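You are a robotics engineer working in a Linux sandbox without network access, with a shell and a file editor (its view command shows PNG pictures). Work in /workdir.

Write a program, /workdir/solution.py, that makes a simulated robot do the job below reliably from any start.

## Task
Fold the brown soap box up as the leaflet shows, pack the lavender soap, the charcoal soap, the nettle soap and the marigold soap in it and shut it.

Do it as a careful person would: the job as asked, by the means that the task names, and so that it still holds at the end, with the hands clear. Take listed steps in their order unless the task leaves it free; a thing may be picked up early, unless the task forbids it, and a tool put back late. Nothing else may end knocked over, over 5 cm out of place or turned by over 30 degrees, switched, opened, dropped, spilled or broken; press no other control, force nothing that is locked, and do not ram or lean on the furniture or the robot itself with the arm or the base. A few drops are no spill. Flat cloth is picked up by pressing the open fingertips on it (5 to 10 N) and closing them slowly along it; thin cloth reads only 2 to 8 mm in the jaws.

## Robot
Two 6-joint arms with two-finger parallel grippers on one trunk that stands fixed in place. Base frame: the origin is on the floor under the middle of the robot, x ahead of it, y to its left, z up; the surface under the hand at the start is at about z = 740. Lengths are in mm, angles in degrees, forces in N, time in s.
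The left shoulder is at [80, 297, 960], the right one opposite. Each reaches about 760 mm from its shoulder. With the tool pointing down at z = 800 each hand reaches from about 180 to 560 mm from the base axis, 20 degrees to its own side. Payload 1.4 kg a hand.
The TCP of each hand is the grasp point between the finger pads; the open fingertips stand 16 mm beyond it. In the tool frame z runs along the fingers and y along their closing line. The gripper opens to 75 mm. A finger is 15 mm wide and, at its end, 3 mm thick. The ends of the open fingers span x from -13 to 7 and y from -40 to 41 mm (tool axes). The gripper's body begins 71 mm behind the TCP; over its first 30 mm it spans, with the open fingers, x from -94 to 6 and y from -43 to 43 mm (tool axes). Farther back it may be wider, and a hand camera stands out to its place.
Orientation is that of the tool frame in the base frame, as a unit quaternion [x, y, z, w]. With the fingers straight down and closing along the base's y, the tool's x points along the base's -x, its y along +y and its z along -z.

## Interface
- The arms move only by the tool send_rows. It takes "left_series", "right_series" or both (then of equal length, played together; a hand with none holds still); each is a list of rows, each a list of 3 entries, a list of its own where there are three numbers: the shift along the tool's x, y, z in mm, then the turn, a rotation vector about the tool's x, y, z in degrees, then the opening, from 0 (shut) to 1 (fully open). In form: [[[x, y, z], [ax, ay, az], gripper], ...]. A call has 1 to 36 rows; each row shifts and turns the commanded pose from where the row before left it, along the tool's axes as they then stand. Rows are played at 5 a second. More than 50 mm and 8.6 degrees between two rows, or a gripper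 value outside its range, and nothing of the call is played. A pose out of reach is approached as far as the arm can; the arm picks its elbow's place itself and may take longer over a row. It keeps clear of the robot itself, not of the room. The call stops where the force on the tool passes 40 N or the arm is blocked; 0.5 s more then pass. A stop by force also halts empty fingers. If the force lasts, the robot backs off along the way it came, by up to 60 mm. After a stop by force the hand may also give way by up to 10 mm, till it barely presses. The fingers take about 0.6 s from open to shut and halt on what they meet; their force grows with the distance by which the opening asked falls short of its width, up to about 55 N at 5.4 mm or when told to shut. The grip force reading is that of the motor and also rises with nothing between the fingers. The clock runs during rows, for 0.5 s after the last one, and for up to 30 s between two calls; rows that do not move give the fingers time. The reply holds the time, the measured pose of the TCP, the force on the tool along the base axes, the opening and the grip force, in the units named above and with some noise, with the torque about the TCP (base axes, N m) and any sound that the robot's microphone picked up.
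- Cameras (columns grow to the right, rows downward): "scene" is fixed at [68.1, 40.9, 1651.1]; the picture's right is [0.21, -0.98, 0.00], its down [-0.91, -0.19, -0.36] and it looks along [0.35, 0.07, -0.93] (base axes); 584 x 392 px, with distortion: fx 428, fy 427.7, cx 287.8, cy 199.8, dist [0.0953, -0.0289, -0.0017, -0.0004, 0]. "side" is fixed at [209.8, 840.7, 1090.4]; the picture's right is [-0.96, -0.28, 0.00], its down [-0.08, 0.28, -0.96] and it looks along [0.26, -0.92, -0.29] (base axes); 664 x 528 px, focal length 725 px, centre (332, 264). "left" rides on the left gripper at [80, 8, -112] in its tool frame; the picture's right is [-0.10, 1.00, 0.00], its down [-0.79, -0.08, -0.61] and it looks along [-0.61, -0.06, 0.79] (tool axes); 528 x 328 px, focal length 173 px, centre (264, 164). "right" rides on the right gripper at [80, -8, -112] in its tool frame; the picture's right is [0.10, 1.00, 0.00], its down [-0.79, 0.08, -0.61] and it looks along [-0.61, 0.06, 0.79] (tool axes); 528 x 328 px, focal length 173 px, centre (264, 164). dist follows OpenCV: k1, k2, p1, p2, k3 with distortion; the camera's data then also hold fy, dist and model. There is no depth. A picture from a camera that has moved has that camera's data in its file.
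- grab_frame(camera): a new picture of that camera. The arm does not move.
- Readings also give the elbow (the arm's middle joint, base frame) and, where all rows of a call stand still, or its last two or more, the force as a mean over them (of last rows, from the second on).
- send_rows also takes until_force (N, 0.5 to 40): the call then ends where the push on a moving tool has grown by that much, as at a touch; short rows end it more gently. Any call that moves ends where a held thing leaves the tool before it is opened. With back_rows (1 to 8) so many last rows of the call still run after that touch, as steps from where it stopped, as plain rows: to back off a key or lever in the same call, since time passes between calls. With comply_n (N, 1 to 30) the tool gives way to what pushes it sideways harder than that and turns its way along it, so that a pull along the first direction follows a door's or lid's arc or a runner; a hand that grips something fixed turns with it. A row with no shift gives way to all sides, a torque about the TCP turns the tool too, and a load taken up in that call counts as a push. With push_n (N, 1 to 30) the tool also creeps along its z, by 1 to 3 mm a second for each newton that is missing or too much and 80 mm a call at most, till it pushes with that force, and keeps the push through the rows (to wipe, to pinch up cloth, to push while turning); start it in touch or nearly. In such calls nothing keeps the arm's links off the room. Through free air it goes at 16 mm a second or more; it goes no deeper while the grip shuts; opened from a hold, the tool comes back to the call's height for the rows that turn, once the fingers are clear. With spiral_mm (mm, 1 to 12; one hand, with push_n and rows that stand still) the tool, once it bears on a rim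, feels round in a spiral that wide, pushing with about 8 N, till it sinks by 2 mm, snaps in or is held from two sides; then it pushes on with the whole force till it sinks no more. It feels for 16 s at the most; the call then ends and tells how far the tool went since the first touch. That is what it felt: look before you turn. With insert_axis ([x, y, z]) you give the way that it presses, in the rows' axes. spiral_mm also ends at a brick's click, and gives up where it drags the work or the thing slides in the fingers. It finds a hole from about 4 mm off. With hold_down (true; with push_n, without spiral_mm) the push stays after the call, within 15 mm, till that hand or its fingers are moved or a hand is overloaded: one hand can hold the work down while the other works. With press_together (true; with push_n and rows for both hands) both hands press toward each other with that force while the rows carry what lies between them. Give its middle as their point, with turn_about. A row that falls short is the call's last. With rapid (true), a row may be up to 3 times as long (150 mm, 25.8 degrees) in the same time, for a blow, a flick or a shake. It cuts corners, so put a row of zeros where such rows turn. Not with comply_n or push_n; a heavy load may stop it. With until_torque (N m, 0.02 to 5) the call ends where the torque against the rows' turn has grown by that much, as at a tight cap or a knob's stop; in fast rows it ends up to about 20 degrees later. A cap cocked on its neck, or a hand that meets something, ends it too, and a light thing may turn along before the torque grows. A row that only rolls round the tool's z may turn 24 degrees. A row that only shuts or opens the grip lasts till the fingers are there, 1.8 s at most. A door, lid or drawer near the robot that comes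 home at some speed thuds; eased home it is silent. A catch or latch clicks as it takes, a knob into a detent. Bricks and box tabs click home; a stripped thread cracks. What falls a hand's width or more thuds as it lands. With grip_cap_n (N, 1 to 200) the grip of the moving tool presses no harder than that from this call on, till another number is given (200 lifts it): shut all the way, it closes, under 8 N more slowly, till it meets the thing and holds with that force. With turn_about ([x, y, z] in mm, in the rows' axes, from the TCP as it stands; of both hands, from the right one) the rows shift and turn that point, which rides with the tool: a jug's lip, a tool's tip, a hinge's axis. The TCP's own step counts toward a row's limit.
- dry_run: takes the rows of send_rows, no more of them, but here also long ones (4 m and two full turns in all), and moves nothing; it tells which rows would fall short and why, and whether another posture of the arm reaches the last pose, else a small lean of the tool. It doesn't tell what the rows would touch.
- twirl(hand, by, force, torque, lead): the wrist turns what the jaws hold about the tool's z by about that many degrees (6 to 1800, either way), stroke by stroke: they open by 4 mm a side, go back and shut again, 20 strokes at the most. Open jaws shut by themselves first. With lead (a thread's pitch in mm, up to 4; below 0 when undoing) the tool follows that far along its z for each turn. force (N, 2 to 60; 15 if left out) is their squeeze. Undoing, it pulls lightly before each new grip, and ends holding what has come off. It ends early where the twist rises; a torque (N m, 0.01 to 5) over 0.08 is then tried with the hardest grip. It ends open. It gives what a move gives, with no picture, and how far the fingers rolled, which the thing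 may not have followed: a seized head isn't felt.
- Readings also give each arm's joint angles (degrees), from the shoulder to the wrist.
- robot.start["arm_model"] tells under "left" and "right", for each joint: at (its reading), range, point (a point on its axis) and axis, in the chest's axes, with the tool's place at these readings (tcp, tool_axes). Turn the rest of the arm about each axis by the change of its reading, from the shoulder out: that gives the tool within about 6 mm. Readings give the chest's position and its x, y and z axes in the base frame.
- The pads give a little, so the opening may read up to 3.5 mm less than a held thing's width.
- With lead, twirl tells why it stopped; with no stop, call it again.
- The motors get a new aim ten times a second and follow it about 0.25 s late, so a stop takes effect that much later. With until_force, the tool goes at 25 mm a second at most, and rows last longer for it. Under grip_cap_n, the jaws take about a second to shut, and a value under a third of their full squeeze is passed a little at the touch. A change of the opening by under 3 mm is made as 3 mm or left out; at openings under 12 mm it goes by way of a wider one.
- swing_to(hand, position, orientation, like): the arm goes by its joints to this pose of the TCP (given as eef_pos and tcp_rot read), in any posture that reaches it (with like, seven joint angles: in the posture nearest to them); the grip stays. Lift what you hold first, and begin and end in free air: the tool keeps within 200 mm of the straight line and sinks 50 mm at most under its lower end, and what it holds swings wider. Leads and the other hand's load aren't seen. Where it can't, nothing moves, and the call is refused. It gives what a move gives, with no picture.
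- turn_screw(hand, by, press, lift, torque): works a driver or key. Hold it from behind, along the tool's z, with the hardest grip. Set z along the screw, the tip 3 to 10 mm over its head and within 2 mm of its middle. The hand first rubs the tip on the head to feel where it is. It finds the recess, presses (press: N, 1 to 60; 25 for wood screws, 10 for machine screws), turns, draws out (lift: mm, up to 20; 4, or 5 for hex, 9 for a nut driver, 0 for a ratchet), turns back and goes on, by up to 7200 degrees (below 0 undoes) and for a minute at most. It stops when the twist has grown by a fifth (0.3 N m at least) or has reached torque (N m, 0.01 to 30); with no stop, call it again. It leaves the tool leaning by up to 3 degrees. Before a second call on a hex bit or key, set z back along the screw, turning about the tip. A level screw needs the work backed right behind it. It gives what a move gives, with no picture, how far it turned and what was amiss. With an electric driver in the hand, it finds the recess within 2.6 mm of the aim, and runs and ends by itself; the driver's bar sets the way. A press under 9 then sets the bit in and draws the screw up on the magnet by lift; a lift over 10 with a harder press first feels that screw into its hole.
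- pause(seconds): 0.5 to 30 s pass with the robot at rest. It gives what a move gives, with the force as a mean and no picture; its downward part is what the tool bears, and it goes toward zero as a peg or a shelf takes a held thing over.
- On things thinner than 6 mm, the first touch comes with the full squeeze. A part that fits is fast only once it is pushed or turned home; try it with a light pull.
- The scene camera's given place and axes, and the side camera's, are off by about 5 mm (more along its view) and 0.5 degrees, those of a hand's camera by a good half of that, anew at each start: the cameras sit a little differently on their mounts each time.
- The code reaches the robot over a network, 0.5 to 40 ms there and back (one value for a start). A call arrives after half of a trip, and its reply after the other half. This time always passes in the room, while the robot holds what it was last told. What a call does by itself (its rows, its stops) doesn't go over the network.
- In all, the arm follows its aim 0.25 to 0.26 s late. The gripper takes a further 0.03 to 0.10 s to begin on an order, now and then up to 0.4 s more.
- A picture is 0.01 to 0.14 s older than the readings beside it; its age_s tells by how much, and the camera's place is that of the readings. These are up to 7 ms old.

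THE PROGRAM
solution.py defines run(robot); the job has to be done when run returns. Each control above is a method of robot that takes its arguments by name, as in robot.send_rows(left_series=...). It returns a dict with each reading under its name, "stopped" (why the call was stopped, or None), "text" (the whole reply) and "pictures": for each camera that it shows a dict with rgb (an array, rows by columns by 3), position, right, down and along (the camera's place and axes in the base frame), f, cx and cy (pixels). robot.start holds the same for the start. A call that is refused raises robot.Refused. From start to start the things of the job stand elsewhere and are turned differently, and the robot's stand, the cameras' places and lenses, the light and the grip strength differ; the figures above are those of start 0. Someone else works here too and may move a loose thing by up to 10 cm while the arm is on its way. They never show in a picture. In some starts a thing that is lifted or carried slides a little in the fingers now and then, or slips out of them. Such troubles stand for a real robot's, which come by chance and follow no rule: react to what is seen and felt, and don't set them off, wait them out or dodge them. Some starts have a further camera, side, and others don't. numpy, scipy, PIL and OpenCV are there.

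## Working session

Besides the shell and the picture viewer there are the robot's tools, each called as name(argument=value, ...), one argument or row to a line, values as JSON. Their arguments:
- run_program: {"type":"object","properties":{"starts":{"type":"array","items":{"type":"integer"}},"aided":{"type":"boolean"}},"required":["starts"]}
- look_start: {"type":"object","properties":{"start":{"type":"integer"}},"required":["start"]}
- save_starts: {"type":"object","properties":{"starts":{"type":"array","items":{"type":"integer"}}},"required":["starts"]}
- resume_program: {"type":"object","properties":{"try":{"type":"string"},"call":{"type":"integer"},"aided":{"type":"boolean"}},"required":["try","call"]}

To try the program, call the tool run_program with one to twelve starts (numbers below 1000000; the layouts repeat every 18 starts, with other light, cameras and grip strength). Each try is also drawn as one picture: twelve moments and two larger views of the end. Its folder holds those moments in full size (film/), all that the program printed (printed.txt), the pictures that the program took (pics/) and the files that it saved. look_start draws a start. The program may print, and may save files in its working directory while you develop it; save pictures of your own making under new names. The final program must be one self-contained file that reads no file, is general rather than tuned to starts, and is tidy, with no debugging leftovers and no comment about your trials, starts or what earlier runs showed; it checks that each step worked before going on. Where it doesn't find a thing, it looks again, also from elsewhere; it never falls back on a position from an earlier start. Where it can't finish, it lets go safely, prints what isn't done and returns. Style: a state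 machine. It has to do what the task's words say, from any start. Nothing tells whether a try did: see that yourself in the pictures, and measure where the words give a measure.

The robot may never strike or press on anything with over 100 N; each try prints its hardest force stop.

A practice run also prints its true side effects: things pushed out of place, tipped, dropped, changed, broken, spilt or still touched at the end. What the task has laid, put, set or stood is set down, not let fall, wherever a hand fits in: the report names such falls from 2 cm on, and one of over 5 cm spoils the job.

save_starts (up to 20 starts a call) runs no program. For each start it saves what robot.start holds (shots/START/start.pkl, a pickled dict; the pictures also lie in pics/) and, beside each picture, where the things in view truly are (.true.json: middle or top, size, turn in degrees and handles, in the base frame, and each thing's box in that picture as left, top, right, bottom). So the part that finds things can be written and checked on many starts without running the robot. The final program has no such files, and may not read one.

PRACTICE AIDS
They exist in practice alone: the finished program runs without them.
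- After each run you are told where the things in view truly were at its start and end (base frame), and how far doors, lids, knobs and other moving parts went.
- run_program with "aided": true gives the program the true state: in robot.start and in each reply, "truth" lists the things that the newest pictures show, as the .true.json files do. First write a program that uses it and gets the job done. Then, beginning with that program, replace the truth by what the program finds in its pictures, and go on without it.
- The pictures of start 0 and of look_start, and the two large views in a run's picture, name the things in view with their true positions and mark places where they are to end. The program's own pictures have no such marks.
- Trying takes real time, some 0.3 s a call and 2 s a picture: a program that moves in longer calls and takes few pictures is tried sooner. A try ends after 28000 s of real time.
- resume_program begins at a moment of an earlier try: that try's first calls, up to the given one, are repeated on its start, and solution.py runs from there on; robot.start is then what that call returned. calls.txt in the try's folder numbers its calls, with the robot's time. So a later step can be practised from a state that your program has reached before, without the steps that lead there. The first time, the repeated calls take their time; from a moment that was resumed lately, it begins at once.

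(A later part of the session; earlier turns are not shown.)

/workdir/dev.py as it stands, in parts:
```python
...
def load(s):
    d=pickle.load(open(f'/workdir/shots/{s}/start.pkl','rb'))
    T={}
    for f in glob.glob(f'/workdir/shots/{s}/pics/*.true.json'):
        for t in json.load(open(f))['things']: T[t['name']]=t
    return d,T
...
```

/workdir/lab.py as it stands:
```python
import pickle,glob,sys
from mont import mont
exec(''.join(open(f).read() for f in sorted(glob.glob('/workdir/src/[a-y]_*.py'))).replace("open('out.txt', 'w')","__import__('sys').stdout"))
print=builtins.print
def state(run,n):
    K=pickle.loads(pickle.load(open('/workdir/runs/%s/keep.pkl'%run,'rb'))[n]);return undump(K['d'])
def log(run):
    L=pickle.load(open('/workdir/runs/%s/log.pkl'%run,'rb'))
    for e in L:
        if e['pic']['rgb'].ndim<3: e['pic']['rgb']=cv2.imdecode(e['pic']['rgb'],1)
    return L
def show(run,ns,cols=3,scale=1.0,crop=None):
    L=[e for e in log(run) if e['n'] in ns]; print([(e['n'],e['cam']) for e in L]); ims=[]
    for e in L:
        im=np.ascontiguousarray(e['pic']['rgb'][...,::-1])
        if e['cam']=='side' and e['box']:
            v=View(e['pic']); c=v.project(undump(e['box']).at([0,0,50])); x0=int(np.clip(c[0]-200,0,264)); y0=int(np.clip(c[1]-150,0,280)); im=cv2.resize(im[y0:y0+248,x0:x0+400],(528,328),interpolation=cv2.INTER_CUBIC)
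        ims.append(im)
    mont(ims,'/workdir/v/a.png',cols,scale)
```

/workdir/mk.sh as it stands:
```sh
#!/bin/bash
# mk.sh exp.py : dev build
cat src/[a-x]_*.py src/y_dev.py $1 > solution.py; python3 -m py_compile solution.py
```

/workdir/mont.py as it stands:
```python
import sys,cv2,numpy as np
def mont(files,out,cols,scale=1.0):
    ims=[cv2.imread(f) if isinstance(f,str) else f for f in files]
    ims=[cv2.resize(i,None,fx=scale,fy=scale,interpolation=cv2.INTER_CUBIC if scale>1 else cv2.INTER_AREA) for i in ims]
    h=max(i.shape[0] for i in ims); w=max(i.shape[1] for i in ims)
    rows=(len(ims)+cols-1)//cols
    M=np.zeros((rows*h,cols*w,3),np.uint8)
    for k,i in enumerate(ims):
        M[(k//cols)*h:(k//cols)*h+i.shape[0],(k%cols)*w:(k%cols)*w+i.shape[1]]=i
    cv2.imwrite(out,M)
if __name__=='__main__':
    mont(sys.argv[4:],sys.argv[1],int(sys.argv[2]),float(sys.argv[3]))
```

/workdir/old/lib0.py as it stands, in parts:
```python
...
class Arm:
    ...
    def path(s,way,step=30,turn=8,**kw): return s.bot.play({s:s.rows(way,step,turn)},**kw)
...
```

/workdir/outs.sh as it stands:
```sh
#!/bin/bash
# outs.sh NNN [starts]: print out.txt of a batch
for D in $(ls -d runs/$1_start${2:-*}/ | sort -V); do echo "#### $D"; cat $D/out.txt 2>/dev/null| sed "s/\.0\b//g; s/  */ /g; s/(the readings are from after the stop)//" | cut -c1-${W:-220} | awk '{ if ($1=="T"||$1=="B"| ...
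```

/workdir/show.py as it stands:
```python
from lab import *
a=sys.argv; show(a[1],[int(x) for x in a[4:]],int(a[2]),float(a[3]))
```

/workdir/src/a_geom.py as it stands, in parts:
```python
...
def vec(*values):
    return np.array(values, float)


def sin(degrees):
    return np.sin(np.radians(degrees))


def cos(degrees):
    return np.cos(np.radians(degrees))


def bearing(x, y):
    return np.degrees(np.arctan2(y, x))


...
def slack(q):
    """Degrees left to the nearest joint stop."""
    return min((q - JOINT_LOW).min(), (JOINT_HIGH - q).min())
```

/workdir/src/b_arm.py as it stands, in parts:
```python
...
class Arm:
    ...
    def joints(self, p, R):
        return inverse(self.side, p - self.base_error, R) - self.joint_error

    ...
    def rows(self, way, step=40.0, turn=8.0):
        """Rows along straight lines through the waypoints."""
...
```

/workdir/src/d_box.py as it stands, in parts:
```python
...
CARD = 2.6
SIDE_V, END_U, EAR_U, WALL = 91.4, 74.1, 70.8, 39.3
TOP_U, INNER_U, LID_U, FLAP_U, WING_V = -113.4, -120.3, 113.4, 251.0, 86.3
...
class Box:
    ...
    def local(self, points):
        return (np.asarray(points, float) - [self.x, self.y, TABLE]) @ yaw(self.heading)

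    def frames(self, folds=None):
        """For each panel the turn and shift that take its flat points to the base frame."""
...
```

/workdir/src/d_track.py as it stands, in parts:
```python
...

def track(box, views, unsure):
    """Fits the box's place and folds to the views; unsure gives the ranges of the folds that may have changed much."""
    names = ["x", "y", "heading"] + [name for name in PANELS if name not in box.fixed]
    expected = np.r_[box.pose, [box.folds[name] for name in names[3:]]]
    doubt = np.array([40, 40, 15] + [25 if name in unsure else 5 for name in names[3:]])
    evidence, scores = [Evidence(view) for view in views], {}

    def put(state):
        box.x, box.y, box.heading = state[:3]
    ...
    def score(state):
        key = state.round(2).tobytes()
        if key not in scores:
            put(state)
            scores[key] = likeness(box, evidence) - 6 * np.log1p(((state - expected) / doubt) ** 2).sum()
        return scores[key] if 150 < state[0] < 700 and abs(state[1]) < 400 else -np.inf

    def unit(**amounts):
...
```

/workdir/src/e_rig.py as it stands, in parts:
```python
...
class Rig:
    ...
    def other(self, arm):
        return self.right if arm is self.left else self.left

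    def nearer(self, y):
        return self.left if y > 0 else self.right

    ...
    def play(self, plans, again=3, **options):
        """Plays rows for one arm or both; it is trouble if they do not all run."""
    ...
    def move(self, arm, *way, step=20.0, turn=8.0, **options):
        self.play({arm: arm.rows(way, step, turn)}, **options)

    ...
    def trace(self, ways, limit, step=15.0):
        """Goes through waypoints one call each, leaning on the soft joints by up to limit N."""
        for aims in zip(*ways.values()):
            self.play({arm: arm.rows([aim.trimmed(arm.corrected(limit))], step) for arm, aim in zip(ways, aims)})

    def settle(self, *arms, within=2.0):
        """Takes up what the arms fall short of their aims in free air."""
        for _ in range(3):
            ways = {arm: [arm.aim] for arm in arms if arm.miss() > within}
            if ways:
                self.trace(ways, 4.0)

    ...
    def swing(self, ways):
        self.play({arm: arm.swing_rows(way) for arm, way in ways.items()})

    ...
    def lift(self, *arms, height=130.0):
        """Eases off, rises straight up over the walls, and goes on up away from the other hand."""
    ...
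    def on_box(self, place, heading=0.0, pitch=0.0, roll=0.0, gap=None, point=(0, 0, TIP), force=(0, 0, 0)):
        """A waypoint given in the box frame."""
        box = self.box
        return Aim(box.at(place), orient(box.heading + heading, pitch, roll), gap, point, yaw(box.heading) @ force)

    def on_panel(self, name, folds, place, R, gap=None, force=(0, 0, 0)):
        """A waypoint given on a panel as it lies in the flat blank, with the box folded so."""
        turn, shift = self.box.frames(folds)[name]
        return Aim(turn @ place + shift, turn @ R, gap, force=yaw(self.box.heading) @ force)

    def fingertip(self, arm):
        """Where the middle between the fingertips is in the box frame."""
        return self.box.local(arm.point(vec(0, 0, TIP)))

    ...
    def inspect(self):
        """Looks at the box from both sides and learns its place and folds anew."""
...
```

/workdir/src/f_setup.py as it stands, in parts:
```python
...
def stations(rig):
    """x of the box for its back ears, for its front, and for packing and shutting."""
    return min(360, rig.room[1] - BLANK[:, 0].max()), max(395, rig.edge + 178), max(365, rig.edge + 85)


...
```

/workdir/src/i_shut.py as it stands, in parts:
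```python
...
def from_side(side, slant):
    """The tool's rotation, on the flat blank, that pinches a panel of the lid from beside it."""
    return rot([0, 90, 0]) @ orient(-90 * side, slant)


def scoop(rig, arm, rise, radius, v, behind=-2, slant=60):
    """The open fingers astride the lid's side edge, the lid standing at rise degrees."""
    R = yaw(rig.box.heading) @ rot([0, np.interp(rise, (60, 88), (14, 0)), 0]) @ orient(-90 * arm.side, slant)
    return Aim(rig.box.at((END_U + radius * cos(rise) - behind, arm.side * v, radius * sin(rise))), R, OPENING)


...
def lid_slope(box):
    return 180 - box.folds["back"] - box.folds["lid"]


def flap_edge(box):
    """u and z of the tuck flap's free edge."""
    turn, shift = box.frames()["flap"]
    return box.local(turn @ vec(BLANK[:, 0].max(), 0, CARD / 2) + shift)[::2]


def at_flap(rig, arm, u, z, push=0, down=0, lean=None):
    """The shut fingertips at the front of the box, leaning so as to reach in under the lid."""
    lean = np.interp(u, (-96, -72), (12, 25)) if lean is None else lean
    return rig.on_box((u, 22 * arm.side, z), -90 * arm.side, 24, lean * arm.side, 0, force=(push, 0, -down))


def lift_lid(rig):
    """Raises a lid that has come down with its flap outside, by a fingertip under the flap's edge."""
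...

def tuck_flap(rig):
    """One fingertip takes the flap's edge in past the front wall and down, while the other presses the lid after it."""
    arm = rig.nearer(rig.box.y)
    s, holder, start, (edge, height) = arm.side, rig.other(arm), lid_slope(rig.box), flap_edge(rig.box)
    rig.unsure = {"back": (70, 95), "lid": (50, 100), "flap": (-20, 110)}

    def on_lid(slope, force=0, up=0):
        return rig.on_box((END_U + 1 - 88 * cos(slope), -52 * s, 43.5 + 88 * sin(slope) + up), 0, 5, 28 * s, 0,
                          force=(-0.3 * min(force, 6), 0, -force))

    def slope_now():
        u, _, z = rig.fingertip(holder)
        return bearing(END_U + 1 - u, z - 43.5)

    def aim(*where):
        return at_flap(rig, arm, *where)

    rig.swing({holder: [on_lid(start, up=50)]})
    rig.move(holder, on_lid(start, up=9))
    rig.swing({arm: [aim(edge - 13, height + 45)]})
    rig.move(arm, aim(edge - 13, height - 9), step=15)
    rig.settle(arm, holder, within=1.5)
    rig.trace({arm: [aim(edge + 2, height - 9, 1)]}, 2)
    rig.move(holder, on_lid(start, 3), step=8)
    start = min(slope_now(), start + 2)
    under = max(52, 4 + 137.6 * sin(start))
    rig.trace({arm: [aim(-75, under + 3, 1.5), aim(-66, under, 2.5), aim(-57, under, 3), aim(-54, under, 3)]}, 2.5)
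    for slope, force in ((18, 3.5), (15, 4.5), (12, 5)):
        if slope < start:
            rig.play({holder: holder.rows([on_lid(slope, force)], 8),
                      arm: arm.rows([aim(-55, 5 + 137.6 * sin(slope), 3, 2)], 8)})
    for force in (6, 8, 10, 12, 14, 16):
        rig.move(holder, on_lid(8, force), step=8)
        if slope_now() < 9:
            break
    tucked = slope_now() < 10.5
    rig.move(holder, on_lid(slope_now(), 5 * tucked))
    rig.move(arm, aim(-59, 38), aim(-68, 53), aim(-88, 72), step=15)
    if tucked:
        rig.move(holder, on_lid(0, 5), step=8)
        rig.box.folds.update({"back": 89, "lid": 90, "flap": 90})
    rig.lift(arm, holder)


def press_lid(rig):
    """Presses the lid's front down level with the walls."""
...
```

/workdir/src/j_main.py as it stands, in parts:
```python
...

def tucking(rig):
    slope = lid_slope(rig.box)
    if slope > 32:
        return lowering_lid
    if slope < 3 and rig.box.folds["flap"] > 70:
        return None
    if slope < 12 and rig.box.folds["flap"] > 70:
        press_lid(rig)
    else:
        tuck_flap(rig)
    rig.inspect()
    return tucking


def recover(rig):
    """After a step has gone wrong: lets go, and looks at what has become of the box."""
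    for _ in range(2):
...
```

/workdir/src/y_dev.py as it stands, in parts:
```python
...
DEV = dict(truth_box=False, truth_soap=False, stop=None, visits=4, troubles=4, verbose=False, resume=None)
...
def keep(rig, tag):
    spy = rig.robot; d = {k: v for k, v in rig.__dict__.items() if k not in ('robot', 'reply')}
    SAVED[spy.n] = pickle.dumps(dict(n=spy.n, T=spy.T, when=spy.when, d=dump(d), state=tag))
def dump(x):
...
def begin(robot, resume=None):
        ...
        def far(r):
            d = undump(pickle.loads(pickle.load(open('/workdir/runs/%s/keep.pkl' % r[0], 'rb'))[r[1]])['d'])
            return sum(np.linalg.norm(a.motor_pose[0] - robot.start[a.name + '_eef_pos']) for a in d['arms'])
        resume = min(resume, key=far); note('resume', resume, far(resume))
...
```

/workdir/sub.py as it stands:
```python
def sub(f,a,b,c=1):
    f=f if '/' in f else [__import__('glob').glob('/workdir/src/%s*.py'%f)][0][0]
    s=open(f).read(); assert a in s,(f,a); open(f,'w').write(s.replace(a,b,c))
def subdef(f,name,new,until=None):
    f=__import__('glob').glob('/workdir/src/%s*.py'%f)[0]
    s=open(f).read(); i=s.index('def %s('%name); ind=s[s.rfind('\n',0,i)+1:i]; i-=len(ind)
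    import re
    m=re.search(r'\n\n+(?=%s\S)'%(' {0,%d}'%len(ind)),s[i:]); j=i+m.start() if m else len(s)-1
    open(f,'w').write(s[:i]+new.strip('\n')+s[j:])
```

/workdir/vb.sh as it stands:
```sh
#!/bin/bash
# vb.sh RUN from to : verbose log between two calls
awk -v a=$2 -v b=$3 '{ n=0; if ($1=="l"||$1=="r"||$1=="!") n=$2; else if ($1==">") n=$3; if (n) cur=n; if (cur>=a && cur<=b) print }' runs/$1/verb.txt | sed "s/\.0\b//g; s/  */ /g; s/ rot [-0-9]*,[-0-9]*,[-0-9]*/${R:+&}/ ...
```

```bash
cd /workdir; export OMP_NUM_THREADS=1 OPENBLAS_NUM_THREADS=1; python3 - <<'EOF'
from sub import *
sub('d_track','''def track(box, views, unsure):''','''def flap_in_wall(box):
    """Whether the tuck flap would have to pass through the finished front wall."""
    turn, shift = box.frames()["flap"]
    u, _, z = box.local([turn @ vec(FLAP_U + d, 0, CARD / 2) + shift for d in range(0, 33, 4)]).T
    return ((abs(u + 71) < 3) & (z < 36)).any()


def track(box, views, unsure):''')
sub('d_track','''((state - expected) / doubt) ** 2).sum()
''','''((state - expected) / doubt) ** 2).sum()
            scores[key] -= 300 * ("front" in box.fixed and flap_in_wall(box))
''')
subdef('j_','tucking','''
def tucking(rig):
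    slope, inside = lid_slope(rig.box), flap_edge(rig.box)[0] > -70 and lid_slope(rig.box) < 13
    if slope > 32:
        return lowering_lid
    if inside and slope < 3:
        return None
    if inside:
        press_lid(rig)
    elif slope < 17.5:
        lift_lid(rig)
    else:
        tuck_flap(rig)
    rig.inspect()
    return tucking
''')
sub('f_','max(365, rig.edge + 85)','max(370, rig.edge + 85)')
EOF
cat > e.py <<'EOF'
DEV.update(troubles=0, resume=[('081_start19',640),('081_start19',667)], 
  verbose=dict.fromkeys(('tuck_flap','lift_lid'), lambda arm,n: ('side',)), visits=3)
EOF
python3 - <<'EOF'
import sys; sys.path.insert(0,'/workdir')
from sub import *
sub('y_','''return sum(np.linalg.norm(a.motor_pose[0] - robot.start[a.name + '_eef_pos']) for a in d['arms'])''',
'''return sum(np.linalg.norm(a.motor_pose[0] - robot.start[a.name + '_eef_pos']) for a in d['arms']) + abs(pickle.loads(pickle.load(open('/workdir/runs/%s/keep.pkl' % r[0], 'rb'))[r[1]]).get('t', robot.start['t']) - robot.start['t'])''')
sub('y_','dict(n=spy.n, T=spy.T,','dict(n=spy.n, t=rig.reply["t"], T=spy.T,')
EOF
sed -i "s/,('081_start19',667)//" e.py; ./mk.sh e.py; python3 - <<'EOF'
import sys; sys.path.insert(0,'/workdir')
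from lab import *
d=state('081_start19',521); rig=object.__new__(Rig); rig.__dict__.update(d); rig.left,rig.right=rig.arms
for x in (350,370,385,400):
  for y in (0,60):
    rig.box.x,rig.box.y,rig.box.heading=x,y,0; out=[]
    for arm in rig.arms:
        s=arm.side
        aims=[scoop(rig,arm,38,110,101),rig.on_panel('flap',{'back':32,'lid':8,'flap':124},vec(FLAP_U+11,42*s,1.3),from_side(s,60)),rig.on_panel(arm.name+' wing',{'back':42,'lid':20,arm.name+' wing':62},vec(182,93*s,1.3),from_side(s,68)),rig.on_panel(arm.name+' wing',{'back':54,'lid':20,arm.name+' wing':128},vec(182,93*s,1.3),from_side(s,68))]
        out.append([(int(arm.joints(a.tcp,a.R)[2]),int(slack(arm.joints(a.tcp,a.R)))) for a in aims])
    print(x,y,out)
EOF
```

```text
350 0 [[(61, 25), (122, 17), (117, 57), (81, 33)], [(62, 26), (122, 17), (117, 57), (80, 32)]]
350 60 [[(54, 13), (126, 17), (121, 53), (99, 34)], [(64, 27), (116, 19), (110, 64), (55, 17)]]
370 0 [[(48, 22), (117, 21), (112, 62), (77, 34)], [(50, 24), (117, 20), (112, 62), (76, 32)]]
370 60 [[(38, 5), (120, 20), (116, 58), (95, 35)], [(53, 27), (111, 23), (105, 69), (48, 16)]]
385 0 [[(34, 14), (113, 23), (108, 66), (73, 34)], [(37, 17), (113, 23), (108, 66), (72, 32)]]
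385 60 [[(13, -6), (116, 23), (112, 62), (92, 35)], [(41, 21), (107, 25), (101, 73), (42, 15)]]
400 0 [[(13, -6), (109, 26), (103, 71), (69, 34)], [(13, -6), (109, 26), (104, 70), (68, 32)]]
400 60 [[(13, -6), (112, 26), (107, 67), (88, 35)], [(13, -6), (102, 28), (96, 76), (34, 13)]]
```

resume_program(
  try="081_start19",
  call=640,
  aided=true,
)

```text
start 19: the program ran to its end; ended at 1150 s after 184 calls; force stops 0; side effects: none; picture: runs/085_start19/film.png
truly, at the start (base frame, mm): brown soap box middle [368.0, 81.0, 741.0], turned -100.0 degrees; lavender soap middle [448.0, 278.0, 752.0], turned -114.0 degrees; brown soap box inside top [370.0, 80.0, 743.0], turned -100.0 degrees; charcoal soap middle [551.0, 319.0, 752.0], turned -154.0 degrees; nettle soap middle [460.0, -135.0, 752.0], turned -81.0 degrees; marigold soap middle [356.0, -223.0, 752.0], turned 64.0 degrees; gift crate middle [408.0, 500.0, 756.0], turned -90.0 degrees; brown soap box right front ear middle [256.0, -13.0, 741.0], turned to 0.0 degrees (shut 90.0, open 0.0); brown soap box right side middle [350.0, -29.0, 741.0], turned to 0.0 degrees (shut 90.0, open 0.0); brown soap box front wall middle [276.0, 96.0, 741.0], turned to -0.0 degrees (shut 90.0, open 0.0); brown soap box wall top middle [253.0, 100.0, 741.0], turned to -0.0 degrees (shut 90.0, open 0.0); brown soap box inner wall middle [231.0, 104.0, 741.0], turned to -0.0 degrees (shut 90.0, open 0.0); brown soap box right back ear middle [442.0, -44.0, 741.0], turned to 0.0 degrees (shut 90.0, open 0.0); brown soap box back wall middle [461.0, 65.0, 741.0], turned to -0.0 degrees (shut 90.0, open 0.0); brown soap box left front ear middle [293.0, 206.0, 741.0], turned to 0.0 degrees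 (shut 90.0, open 0.0); brown soap box left side middle [387.0, 190.0, 741.0], turned to 0.0 degrees (shut 90.0, open 0.0)
truly, at the end (base frame, mm): brown soap box middle [380.0, -3.0, 741.0], turned -99.0 degrees; charcoal soap middle [360.0, 46.0, 755.0], turned 80.0 degrees; nettle soap middle [349.0, -45.0, 755.0], turned 81.0 degrees; gift crate middle [408.0, 500.0, 756.0], turned -90.0 degrees; brown soap box right lid wing middle [372.0, -91.0, 790.0], turned to 87.0 degrees (shut 90.0, open 0.0); brown soap box right side middle [366.0, -94.0, 761.0], turned to 89.8 degrees (shut 90.0, open 0.0); brown soap box left lid wing middle [399.0, 83.0, 790.0], turned to 86.9 degrees (shut 90.0, open 0.0); brown soap box left side middle [394.0, 87.0, 761.0], turned to 89.7 degrees (shut 90.0, open 0.0); brown soap box lid flap middle [317.0, 7.0, 814.0], turned to 62.8 degrees (shut 90.0, open 0.0); brown soap box wall top middle [309.0, 8.0, 781.0], turned to 86.5 degrees (shut 90.0, open 0.0); brown soap box front wall middle [306.0, 8.0, 761.0], turned to 89.2 degrees (shut 90.0, open 0.0); brown soap box inner wall middle [313.0, 7.0, 762.0], turned to 92.5 degrees (shut 90.0, open 0.0); brown soap box lid middle [392.0, -5.0, 803.0], turned to 76.9 degrees (shut 90.0, open 0.0); brown soap box left back ear middle [461.0, 54.0, 761.0], turned to 89.1 degrees (shut 90.0, open 0.0); brown soap box back wall middle [455.0, -15.0, 761.0], turned to 84.3 degrees (shut 90.0, open 0.0)
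truly, parts that move: brown soap box right front ear turns from 90 (shut) to 0 (open) degrees: 0 at the start, 0 to 0 on the way, 0 at the end; brown soap box right side turns from 90 (shut) to 0 (open) degrees: 0 at the start, 0 to 90 on the way, 89.8 at the end; brown soap box front wall turns from 90 (shut) to 0 (open) degrees: -0 at the start, -0 to 90.8 on the way, 89.2 at the end; brown soap box wall top turns from 90 (shut) to 0 (open) degrees: -0 at the start, -0 to 86.6 on the way, 86.5 at the end; brown soap box inner wall turns from 90 (shut) to 0 (open) degrees: -0 at the start, -0 to 92.5 on the way, 92.5 at the end; brown soap box right back ear turns from 90 (shut) to 0 (open) degrees: 0 at the start, 0 to 0 on the way, 0 at the end; brown soap box back wall turns from 90 (shut) to 0 (open) degrees: -0 at the start, -0 to 89 on the way, 84.3 at the end; brown soap box left front ear turns from 90 (shut) to 0 (open) degrees: 0 at the start, 0 to 0 on the way, 0 at the end
```

```bash
cd /workdir; ./outs.sh 085; ./vb.sh 085_start19 640 700 | cut -c1-130
```

```text
#### runs/085_start19/

resume ('081_start19', 640) 0.42
 > tuck_flap 640 T 352,2,1 F=89 T=87 I=92 B=83 L=72 FL=63 LS=90 LFE=90 LBE=89 LW=87 RS=90 RFE=90 RBE=90 RW=87 
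 > tuck_flap 701 T 366,3,-4 
 > tuck_flap 763 T 383,-1,-8 L=77 
GAVE UP tucking
 > tuck_flap 640
 r 642 -6,-52,128 tip -4,-54,127 F -3,-2,-1 w0 [BW=89 FW=89 IW=92 LLW=87 LS=90 L=67 LF=49 RLW=87 RS=90 WT=87 box=340,1,741/3/0]
 r 644 -6,-52,87 tip -1,-52,88 F 0,-1,2 w0
 l 646 -92,22,126 tip -95,24,131 F 1,2,-2 w0
 l 648 -92,22,72 tip -93,22,76 F 2,-5,0 w0
 l 650 -92,22,72 tip -92,22,72 F -1,0,0 w0
 r 651 -6,-52,87 tip -7,-54,83 F -6,-2,-1 w0
 r 653 -6,-52,87 tip -8,-52,85 F -5,-2,-2 w0
 r 655 -6,-52,87 tip -5,-51,88 F 6,2,-2 w0
 l 657 -77,22,72 1,0,0 tip -73,22,75 F 1,-1,5 w0 [BW=88 L=65 LF=56]
 r 659 -6,-52,78 -1,0,-3 tip -6,-51,82 F -4,-2,6 w0 [BW=86 LBE=90 L=70 LF=44 box=340,1,741/2/0]
 l 661 -75,22,65 2,0,0 tip -73,22,67 F 0,0,1 w0 [LF=58]
 l 663 -66,22,62 3,0,0 tip -67,23,61 F -2,7,2 w0 [LF=71]
 l 665 -57,22,62 3,0,0 tip -60,24,59 F 0,-5,-3 w0 [L=71 LF=80 box=342,1,741/1/0]
 l 667 -54,22,62 3,0,0 tip -56,26,59 F -3,-3,-3 w0 [LF=82 box=345,2,741/0/0]
 r 669 -9,-52,71 -1,0,-4 tip -5,-49,76 F 1,-1,5 w0 [BW=85 FW=90 L=76 LF=80 box=346,2,741/0/0]
 l 670 -55,22,48 3,0,-2 tip -57,28,48 F -5,8,4 w0
 r 672 -10,-52,66 -1,0,-4 tip -4,-49,75 F -2,0,8 w0 [BW=84 FW=91 LBE=89]
 l 673 -55,22,41 3,0,-2 tip -57,27,47 F -6,2,11 w0
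 r 675 -11,-52,62 -2,0,-5 tip -5,-49,74 F 2,-2,11 w0
 l 676 -55,22,34 3,0,-2 tip -56,28,47 F -9,5,17 w0
 r 678 -12,-52,56 -2,0,-6 tip -5,-49,74 F 3,-4,17 w0 [L=77]
 r 680 -12,-52,56 -2,0,-8 tip -5,-49,73 F 0,-5,17 w0
 r 682 -12,-52,56 -2,0,-10 tip -5,-49,73 F 2,-4,20 w0
 r 684 -12,-52,56 -2,0,-12 tip -5,-49,73 F 2,-5,21 w0
 r 686 -12,-52,56 -2,0,-14 tip -6,-49,72 F 0,-4,24 w0 [FW=90]
 r 688 -12,-52,56 -2,0,-16 tip -7,-51,71 F 1,-4,25 w0 [LF=79]
 r 690 -8,-52,71 tip -1,-49,77 F 4,0,0 w0 [FW=91 L=76 LF=80 box=349,1,741/0/0]
 l 692 -88,22,72 tip -91,23,72 F -1,0,-2 w0 [BW=85 FW=89 L=77 LF=63]
 l 694 -86,57,130 tip -86,55,131 F 1,-3,0 w0 [BW=83 L=72]
 r 695 -10,-87,130 tip -9,-88,126 F 1,1,-2 w0
 T 352,2,1 F=89 T=87 I=92 B=83 L=72 FL=63 LS=90 LFE=90 LBE=89 LW=87 RS=90 RFE=90 RBE=90 RW=87 
```

```bash
cd /workdir; export OMP_NUM_THREADS=1 OPENBLAS_NUM_THREADS=1; python3 - <<'EOF'
from sub import *
subdef('i_','tuck_flap','''
def tuck_flap(rig):
    """One fingertip takes the flap's edge in past the front wall and down, while the other presses the lid after it."""
    arm = rig.nearer(rig.box.y)
    s, holder, slope, (edge, height) = arm.side, rig.other(arm), lid_slope(rig.box), flap_edge(rig.box)
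    rig.unsure = {"back": (70, 95), "lid": (50, 100), "flap": (-20, 110)}

    def on_lid(slope, force=0, up=0):
        return rig.on_box((END_U + 1 - 50 * cos(slope), -22 * s, 43.5 + 50 * sin(slope) + up), 0, 6, 28 * s, 0,
                          force=(-0.4 * min(force, 9), 0, -force))

    def slope_now():
        u, _, z = rig.fingertip(holder)
        return bearing(END_U + 1 - u, z - 43.5)

    def aim(*where):
        return at_flap(rig, arm, *where)

    rig.swing({holder: [on_lid(slope, up=50)]})
    rig.move(holder, on_lid(slope, up=9))
    rig.swing({arm: [aim(edge - 13, height + 45)]})
    rig.move(arm, aim(edge - 13, height - 8), step=15)
    rig.settle(arm, holder, within=1.5)
    rig.trace({arm: [aim(edge + 2, height - 8, 1)]}, 2)
    z = max(height - 10, 52)
    rig.trace({arm: [aim(-76, z, 1.5)]}, 2)
    rig.move(holder, on_lid(slope, 6.5), step=8)
    rig.trace({arm: [aim(-66, max(z - 6, 52), 2.5), aim(-56, max(z - 10, 52), 3), aim(-53, max(z - 14, 52), 3)]}, 3)
    for slope, force, z in ((15, 8, 46), (12, 9, 39), (9, 10, 35)):
        rig.play({holder: holder.rows([on_lid(slope, force)]), arm: arm.rows([aim(-54, z, 3.5, 1.5)], 8)})
    for force in range(12, 25, 2):
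        if slope_now() < 8 or rig.fingertip(arm)[2] > 44:
            break
        rig.move(holder, on_lid(7, force))
    tucked = slope_now() < 11
    rig.move(holder, on_lid(slope_now(), 9 * tucked))
    rig.move(arm, aim(-59, 38), aim(-68, 53), aim(-88, 72), step=15)
    if tucked:
        rig.move(holder, on_lid(0, 8), step=8)
        rig.box.folds.update({"back": 89, "lid": 90, "flap": 90})
    rig.lift(arm, holder)
''')
sub('f_','max(370, rig.edge + 85)','max(362, rig.edge + 85)')
EOF
./mk.sh e.py
```

```text
(no output)
```

resume_program(
  try="081_start19",
  call=640,
  aided=true,
)

```text
start 19: the program ran to its end; ended at 1063 s after 53 calls; force stops 0; side effects: none; picture: runs/086_start19/film.png
truly, at the start (base frame, mm): brown soap box middle [368.0, 81.0, 741.0], turned -100.0 degrees; lavender soap middle [448.0, 278.0, 752.0], turned -114.0 degrees; brown soap box inside top [370.0, 80.0, 743.0], turned -100.0 degrees; charcoal soap middle [551.0, 319.0, 752.0], turned -154.0 degrees; nettle soap middle [460.0, -135.0, 752.0], turned -81.0 degrees; marigold soap middle [356.0, -223.0, 752.0], turned 64.0 degrees; gift crate middle [408.0, 500.0, 756.0], turned -90.0 degrees; brown soap box right front ear middle [256.0, -13.0, 741.0], turned to 0.0 degrees (shut 90.0, open 0.0); brown soap box right side middle [350.0, -29.0, 741.0], turned to 0.0 degrees (shut 90.0, open 0.0); brown soap box front wall middle [276.0, 96.0, 741.0], turned to -0.0 degrees (shut 90.0, open 0.0); brown soap box wall top middle [253.0, 100.0, 741.0], turned to -0.0 degrees (shut 90.0, open 0.0); brown soap box inner wall middle [231.0, 104.0, 741.0], turned to -0.0 degrees (shut 90.0, open 0.0); brown soap box right back ear middle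 [442.0, -44.0, 741.0], turned to 0.0 degrees (shut 90.0, open 0.0); brown soap box back wall middle [461.0, 65.0, 741.0], turned to -0.0 degrees (shut 90.0, open 0.0); brown soap box left front ear middle [293.0, 206.0, 741.0], turned to 0.0 degrees (shut 90.0, open 0.0); brown soap box left side middle [387.0, 190.0, 741.0], turned to 0.0 degrees (shut 90.0, open 0.0)
truly, at the end (base frame, mm): brown soap box inside top [334.0, 2.0, 743.0], turned -88.0 degrees; gift crate middle [408.0, 500.0, 756.0], turned -90.0 degrees; brown soap box left side middle [329.0, 93.0, 761.0], turned to 89.8 degrees (shut 90.0, open 0.0); brown soap box left lid wing middle [332.0, 89.0, 763.0], turned to 87.2 degrees (shut 90.0, open 0.0); brown soap box right side middle [336.0, -90.0, 761.0], turned to 89.9 degrees (shut 90.0, open 0.0); brown soap box right lid wing middle [339.0, -86.0, 763.0], turned to 87.2 degrees (shut 90.0, open 0.0); brown soap box wall top middle [261.0, -1.0, 781.0], turned to 86.6 degrees (shut 90.0, open 0.0); brown soap box lid middle [337.0, 2.0, 777.0], turned to 93.0 degrees (shut 90.0, open 0.0); brown soap box inner wall middle [265.0, -1.0, 762.0], turned to 92.4 degrees (shut 90.0, open 0.0); brown soap box front wall middle [258.0, -1.0, 761.0], turned to 89.2 degrees (shut 90.0, open 0.0); brown soap box lid flap middle [269.0, -1.0, 759.0], turned to 87.1 degrees (shut 90.0, open 0.0); brown soap box back wall middle [406.0, 4.0, 761.0], turned to 89.8 degrees (shut 90.0, open 0.0)
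truly, parts that move: brown soap box right front ear turns from 90 (shut) to 0 (open) degrees: 0 at the start, 0 to 0 on the way, 0 at the end; brown soap box right side turns from 90 (shut) to 0 (open) degrees: 0 at the start, 0 to 90 on the way, 89.9 at the end; brown soap box front wall turns from 90 (shut) to 0 (open) degrees: -0 at the start, -0 to 89.3 on the way, 89.2 at the end; brown soap box wall top turns from 90 (shut) to 0 (open) degrees: -0 at the start, -0 to 86.6 on the way, 86.6 at the end; brown soap box inner wall turns from 90 (shut) to 0 (open) degrees: -0 at the start, -0 to 92.4 on the way, 92.4 at the end; brown soap box right back ear turns from 90 (shut) to 0 (open) degrees: 0 at the start, 0 to 0 on the way, 0 at the end; brown soap box back wall turns from 90 (shut) to 0 (open) degrees: -0 at the start, -0 to 90.6 on the way, 89.8 at the end; brown soap box left front ear turns from 90 (shut) to 0 (open) degrees: 0 at the start, 0 to 0 on the way, 0 at the end
```

```bash
cd /workdir; ./outs.sh 086; ./vb.sh 086_start19 655 700 | cut -c1-130; python3 show.py 086_start19 3 0.6 $(python3 - <<'EOF'
import pickle
L=pickle.load(open('/workdir/runs/086_start19/log.pkl','rb')); print(*[e['n'] for e in L[-3:]])
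EOF
)
```

```text
#### runs/086_start19/

resume ('081_start19', 640) 0.42
 > tuck_flap 640 T 335,2,3 F=89 T=87 I=92 B=90 L=93 FL=87 LS=90 LFE=90 LBE=90 LW=87 RS=90 RFE=90 RBE=90 RW=87 
END 693 t 1063.2 real 72.98 clicks 2
 r 655 29,-22,72 tip 29,-22,72 F -2,0,-1 w0
 l 657 -77,22,73 1,0,0 tip -73,23,76 F -2,5,2 w0 [BW=88 L=65 LF=50]
 l 659 -76,22,71 2,0,0 tip -73,22,74 F 0,0,2 w0 [LF=51]
 r 661 29,-22,63 -3,0,-6 tip 26,-23,67 F 4,2,6 w0 [L=68 LF=39]
 l 663 -66,22,65 3,0,0 tip -71,23,61 F -4,1,1 w0 [LF=60]
 l 665 -56,22,61 3,0,0 tip -62,26,56 F -4,2,-1 w0 [LF=76 box=342,2,741/1/0]
 l 667 -53,22,57 3,0,0 tip -57,26,53 F -6,3,-2 w0 [LBE=90 LF=87]
 r 669 27,-22,56 -3,0,-8 tip 26,-21,64 F 2,0,10 w0 [L=71 LF=90 box=342,3,741/1/0]
 l 670 -54,22,46 4,0,-2 tip -57,27,45 F -3,1,3 w0
 r 672 26,-22,54 -4,0,-9 tip 25,-21,62 F 5,-1,16 w0 [L=72 LF=95]
 l 673 -54,22,39 4,0,-2 tip -55,26,41 F -4,1,5 w0 [LF=96]
 r 675 26,-22,51 -4,0,-10 tip 24,-21,60 F 2,-3,13 w0 [L=74 LF=102]
 l 676 -54,22,35 4,0,-2 tip -53,26,38 F -1,0,1 w0
 r 678 25,-22,50 -4,0,-12 tip 21,-22,51 F 3,-1,11 w0 [L=83 LF=112]
 r 680 26,-22,50 -4,0,-9 tip 21,-22,52 F 2,-2,10 w0 [LF=111]
 l 682 -88,22,72 tip -91,24,72 F 0,-2,-2 w0 [BW=86 L=88 LF=89 box=332,1,741/2/0]
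 r 684 25,-22,44 -3,0,-8 tip 12,-23,39 F 3,1,9 w0 [BW=91 L=92 LF=88]
 l 686 -86,57,130 tip -88,56,131 F 1,-1,0 w0 [BW=90 L=93 LF=87]
 r 687 23,-57,130 tip 24,-59,127 F 1,1,-2 w0
 T 335,2,3 F=89 T=87 I=92 B=90 L=93 FL=87 LS=90 LFE=90 LBE=90 LW=87 RS=90 RFE=90 RBE=90 RW=87 
END 693 t 1063.2 real 72.98 clicks 2
[(690, 'left'), (691, 'right'), (693, 'scene')]
```

View /workdir/v/a.png

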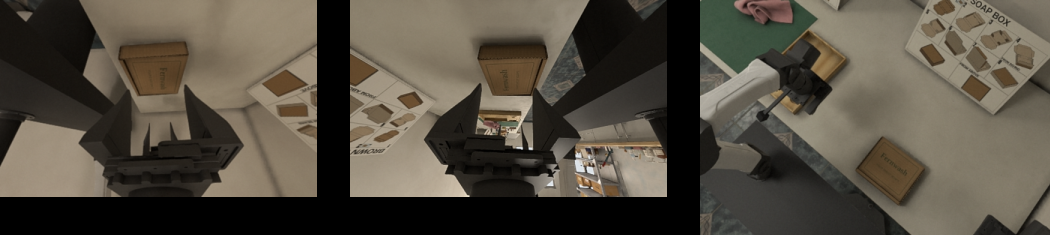

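```bash
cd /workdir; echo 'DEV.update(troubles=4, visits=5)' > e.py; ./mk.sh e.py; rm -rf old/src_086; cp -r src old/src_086
```

```text
(no output)
```

run_program(
  starts=[22,28,30,38,41,43,44,47,49,52],
  aided=true,
)

```text
start 22: the program ran to its end; ended at 1122 s after 732 calls; force stops 0; side effects: none; picture: runs/087_start22/film.png
truly, at the start (base frame, mm): brown soap box middle [309.0, -66.0, 741.0], turned -86.0 degrees; lavender soap middle [281.0, 218.0, 752.0], turned 128.0 degrees; brown soap box inside top [311.0, -66.0, 743.0], turned -86.0 degrees; charcoal soap middle [523.0, 231.0, 752.0], turned 121.0 degrees; nettle soap middle [302.0, -234.0, 752.0], turned -14.0 degrees; marigold soap middle [414.0, -312.0, 752.0], turned 98.0 degrees; brown soap box left side middle [301.0, 45.0, 741.0], turned to 0.0 degrees (shut 90.0, open 0.0); brown soap box left back ear middle [394.0, 51.0, 741.0], turned to 0.0 degrees (shut 90.0, open 0.0); brown soap box left front ear middle [207.0, 37.0, 741.0], turned to 0.0 degrees (shut 90.0, open 0.0); brown soap box back wall middle [403.0, -59.0, 741.0], turned to -0.0 degrees (shut 90.0, open 0.0); brown soap box left lid wing middle [486.0, 49.0, 741.0], turned to 0.0 degrees (shut 90.0, open 0.0); brown soap box right side middle [318.0, -177.0, 741.0], turned to 0.0 degrees (shut 90.0, open 0.0); brown soap box right front ear middle [223.0, -184.0, 741.0], turned to 0.0 degrees (shut 90.0, open 0.0); brown soap box front wall middle [216.0, -73.0, 741.0], turned to -0.0 degrees (shut 90.0, open 0.0); brown soap box wall top middle [193.0, -75.0, 741.0], turned to 0.0 degrees (shut 90.0, open 0.0); brown soap box right back ear middle [410.0, -170.0, 741.0], turned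 to 0.0 degrees (shut 90.0, open 0.0)
truly, at the end (base frame, mm): brown soap box middle [348.0, -2.0, 741.0], turned -92.0 degrees; lavender soap middle [387.0, 37.0, 755.0], turned 88.0 degrees; brown soap box inside top [350.0, -2.0, 743.0], turned -92.0 degrees; charcoal soap middle [326.0, 42.0, 755.0], turned 88.0 degrees; nettle soap middle [381.0, -47.0, 755.0], turned 87.0 degrees; marigold soap middle [322.0, -46.0, 755.0], turned -92.0 degrees; gift crate middle [308.0, 400.0, 756.0], turned -90.0 degrees; brown soap box right side middle [345.0, -93.0, 761.0], turned to 90.0 degrees (shut 90.0, open 0.0); brown soap box right lid wing middle [348.0, -89.0, 763.0], turned to 87.2 degrees (shut 90.0, open 0.0); brown soap box left side middle [352.0, 90.0, 761.0], turned to 90.0 degrees (shut 90.0, open 0.0); brown soap box left lid wing middle [355.0, 86.0, 763.0], turned to 87.2 degrees (shut 90.0, open 0.0); brown soap box right back ear middle [416.0, -73.0, 761.0], turned to 90.2 degrees (shut 90.0, open 0.0); brown soap box left back ear middle [421.0, 65.0, 761.0], turned to 90.2 degrees (shut 90.0, open 0.0); brown soap box wall top middle [277.0, 1.0, 781.0], turned to 87.3 degrees (shut 90.0, open 0.0); brown soap box lid middle [353.0, -2.0, 777.0], turned to 92.7 degrees (shut 90.0, open 0.0); brown soap box inner wall middle [281.0, 1.0, 762.0], turned to 91.7 degrees (shut 90.0, open 0.0)
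truly, parts that move: brown soap box left side turns from 90 (shut) to 0 (open) degrees: 0 at the start, 0 to 160.2 on the way, 90 at the end; brown soap box left back ear turns from 90 (shut) to 0 (open) degrees: 0 at the start, -74.3 to 172 on the way, 90.2 at the end; brown soap box left front ear turns from 90 (shut) to 0 (open) degrees: 0 at the start, -74.4 to 162 on the way, 89.5 at the end; brown soap box back wall turns from 90 (shut) to 0 (open) degrees: -0 at the start, -0.6 to 90.6 on the way, 90 at the end; brown soap box left lid wing turns from 90 (shut) to 0 (open) degrees: 0 at the start, -0.1 to 125.8 on the way, 87.2 at the end; brown soap box right side turns from 90 (shut) to 0 (open) degrees: 0 at the start, 0 to 151.4 on the way, 90 at the end; brown soap box right front ear turns from 90 (shut) to 0 (open) degrees: 0 at the start, -43.4 to 162.3 on the way, 89.5 at the end; brown soap box front wall turns from 90 (shut) to 0 (open) degrees: -0 at the start, -0 to 90.9 on the way, 89.2 at the end

start 28: the program ran to its end; ended at 1153 s after 719 calls; force stops 1, the hardest at 40 N; side effects: none; picture: runs/087_start28/film.png
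truly, at the start (base frame, mm): brown soap box middle [312.0, -22.0, 741.0], turned -102.0 degrees; lavender soap middle [292.0, 223.0, 752.0], turned 30.0 degrees; brown soap box inside top [314.0, -23.0, 743.0], turned -102.0 degrees; charcoal soap middle [417.0, 204.0, 752.0], turned -22.0 degrees; nettle soap middle [445.0, -217.0, 752.0], turned -42.0 degrees; marigold soap middle [310.0, -324.0, 752.0], turned 60.0 degrees; brown soap box left side middle [336.0, 86.0, 741.0], turned to 0.0 degrees (shut 90.0, open 0.0); brown soap box right back ear middle [380.0, -151.0, 741.0], turned to 0.0 degrees (shut 90.0, open 0.0); brown soap box left front ear middle [243.0, 106.0, 741.0], turned to 0.0 degrees (shut 90.0, open 0.0); brown soap box right side middle [289.0, -131.0, 741.0], turned to 0.0 degrees (shut 90.0, open 0.0); brown soap box left back ear middle [427.0, 66.0, 741.0], turned to 0.0 degrees (shut 90.0, open 0.0); brown soap box right lid wing middle [471.0, -161.0, 741.0], turned to 0.0 degrees (shut 90.0, open 0.0); brown soap box front wall middle [221.0, -3.0, 741.0], turned to -0.0 degrees (shut 90.0, open 0.0); brown soap box back wall middle [404.0, -42.0, 741.0], turned to -0.0 degrees (shut 90.0, open 0.0); brown soap box wall top middle [198.0, 2.0, 741.0], turned to 0.0 degrees (shut 90.0, open 0.0); brown soap box inner wall middle [176.0, 7.0, 741.0], turned to 0.0 degrees (shut 90.0, open 0.0)
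truly, at the end (base frame, mm): brown soap box middle [354.0, 3.0, 741.0], turned -90.0 degrees; lavender soap middle [330.0, 46.0, 755.0], turned -90.0 degrees; brown soap box inside top [355.0, 3.0, 743.0], turned -90.0 degrees; charcoal soap middle [390.0, 45.0, 755.0], turned -89.0 degrees; nettle soap middle [390.0, -41.0, 755.0], turned 90.0 degrees; marigold soap middle [331.0, -41.0, 755.0], turned 90.0 degrees; gift crate middle [308.0, 400.0, 756.0], turned -90.0 degrees; brown soap box left side middle [354.0, 94.0, 761.0], turned to 90.0 degrees (shut 90.0, open 0.0); brown soap box left lid wing middle [358.0, 90.0, 763.0], turned to 87.2 degrees (shut 90.0, open 0.0); brown soap box right side middle [353.0, -89.0, 761.0], turned to 90.1 degrees (shut 90.0, open 0.0); brown soap box right lid wing middle [357.0, -85.0, 763.0], turned to 87.2 degrees (shut 90.0, open 0.0); brown soap box left front ear middle [283.0, 70.0, 761.0], turned to 89.5 degrees (shut 90.0, open 0.0); brown soap box right front ear middle [282.0, -65.0, 761.0], turned to 89.5 degrees (shut 90.0, open 0.0); brown soap box left back ear middle [424.0, 72.0, 761.0], turned to 90.2 degrees (shut 90.0, open 0.0); brown soap box wall top middle [282.0, 3.0, 781.0], turned to 86.3 degrees (shut 90.0, open 0.0); brown soap box lid middle [359.0, 3.0, 777.0], turned to 93.9 degrees (shut 90.0, open 0.0)
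truly, parts that move: brown soap box left side turns from 90 (shut) to 0 (open) degrees: 0 at the start, -0.1 to 153.4 on the way, 90 at the end; brown soap box right back ear turns from 90 (shut) to 0 (open) degrees: 0 at the start, -48.4 to 172.1 on the way, 90.2 at the end; brown soap box left front ear turns from 90 (shut) to 0 (open) degrees: 0 at the start, -50 to 162.2 on the way, 89.5 at the end; brown soap box right side turns from 90 (shut) to 0 (open) degrees: 0 at the start, -0.1 to 152.9 on the way, 90.1 at the end; brown soap box left back ear turns from 90 (shut) to 0 (open) degrees: 0 at the start, -50 to 172 on the way, 90.2 at the end; brown soap box right lid wing turns from 90 (shut) to 0 (open) degrees: 0 at the start, -0.1 to 123.6 on the way, 87.2 at the end; brown soap box front wall turns from 90 (shut) to 0 (open) degrees: -0 at the start, -0 to 91.3 on the way, 89.2 at the end; brown soap box back wall turns from 90 (shut) to 0 (open) degrees: -0 at the start, -0.1 to 90.6 on the way, 88.8 at the end

start 30: the program ran to its end; ended at 1156 s after 756 calls; force stops 0; side effects: none; picture: runs/087_start30/film.png
truly, at the start (base frame, mm): brown soap box middle [403.0, 58.0, 741.0], turned -128.0 degrees; lavender soap middle [346.0, 275.0, 752.0], turned -130.0 degrees; brown soap box inside top [404.0, 57.0, 743.0], turned -128.0 degrees; charcoal soap middle [451.0, 238.0, 752.0], turned 179.0 degrees; nettle soap middle [301.0, -172.0, 752.0], turned -5.0 degrees; marigold soap middle [476.0, -278.0, 752.0], turned -13.0 degrees; brown soap box right side middle [334.0, -29.0, 741.0], turned to 0.0 degrees (shut 90.0, open 0.0); brown soap box right back ear middle [407.0, -86.0, 741.0], turned to 0.0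 degrees (shut 90.0, open 0.0); brown soap box right front ear middle [260.0, 30.0, 741.0], turned to 0.0 degrees (shut 90.0, open 0.0); brown soap box wall top middle [311.0, 130.0, 741.0], turned to 0.0 degrees (shut 90.0, open 0.0); brown soap box inner wall middle [293.0, 144.0, 741.0], turned to 0.0 degrees (shut 90.0, open 0.0); brown soap box front wall middle [329.0, 116.0, 741.0], turned to -0.0 degrees (shut 90.0, open 0.0); brown soap box right lid wing middle [485.0, -136.0, 741.0], turned to 0.0 degrees (shut 90.0, open 0.0); brown soap box back wall middle [476.0, 0.0, 741.0], turned to -0.0 degrees (shut 90.0, open 0.0); brown soap box left front ear middle [397.0, 204.0, 741.0], turned to 0.0 degrees (shut 90.0, open 0.0); brown soap box left side middle [472.0, 146.0, 741.0], turned to 0.0 degrees (shut 90.0, open 0.0)
truly, at the end (base frame, mm): brown soap box middle [328.0, 15.0, 741.0], turned -95.0 degrees; lavender soap middle [309.0, 58.0, 755.0], turned 85.0 degrees; brown soap box inside top [330.0, 15.0, 743.0], turned -95.0 degrees; charcoal soap middle [368.0, 54.0, 755.0], turned 85.0 degrees; nettle soap middle [361.0, -29.0, 755.0], turned 85.0 degrees; marigold soap middle [300.0, -21.0, 755.0], turned 85.0 degrees; gift crate middle [408.0, 450.0, 756.0], turned -90.0 degrees; brown soap box left side middle [336.0, 107.0, 761.0], turned to 88.7 degrees (shut 90.0, open 0.0); brown soap box left front ear middle [263.0, 89.0, 761.0], turned to 89.5 degrees (shut 90.0, open 0.0); brown soap box right side middle [320.0, -76.0, 761.0], turned to 89.8 degrees (shut 90.0, open 0.0); brown soap box left lid wing middle [476.0, 97.0, 820.0], turned to 65.0 degrees (shut 90.0, open 0.0); brown soap box right lid wing middle [460.0, -91.0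, 820.0], turned to 59.0 degrees (shut 90.0, open 0.0); brown soap box left back ear middle [402.0, 79.0, 761.0], turned to 94.7 degrees (shut 90.0, open 0.0); brown soap box right front ear middle [252.0, -46.0, 761.0], turned to 89.5 degrees (shut 90.0, open 0.0); brown soap box right back ear middle [391.0, -59.0, 761.0], turned to 94.5 degrees (shut 90.0, open 0.0); brown soap box wall top middle [257.0, 21.0, 781.0], turned to 87.0 degrees (shut 90.0, open 0.0)
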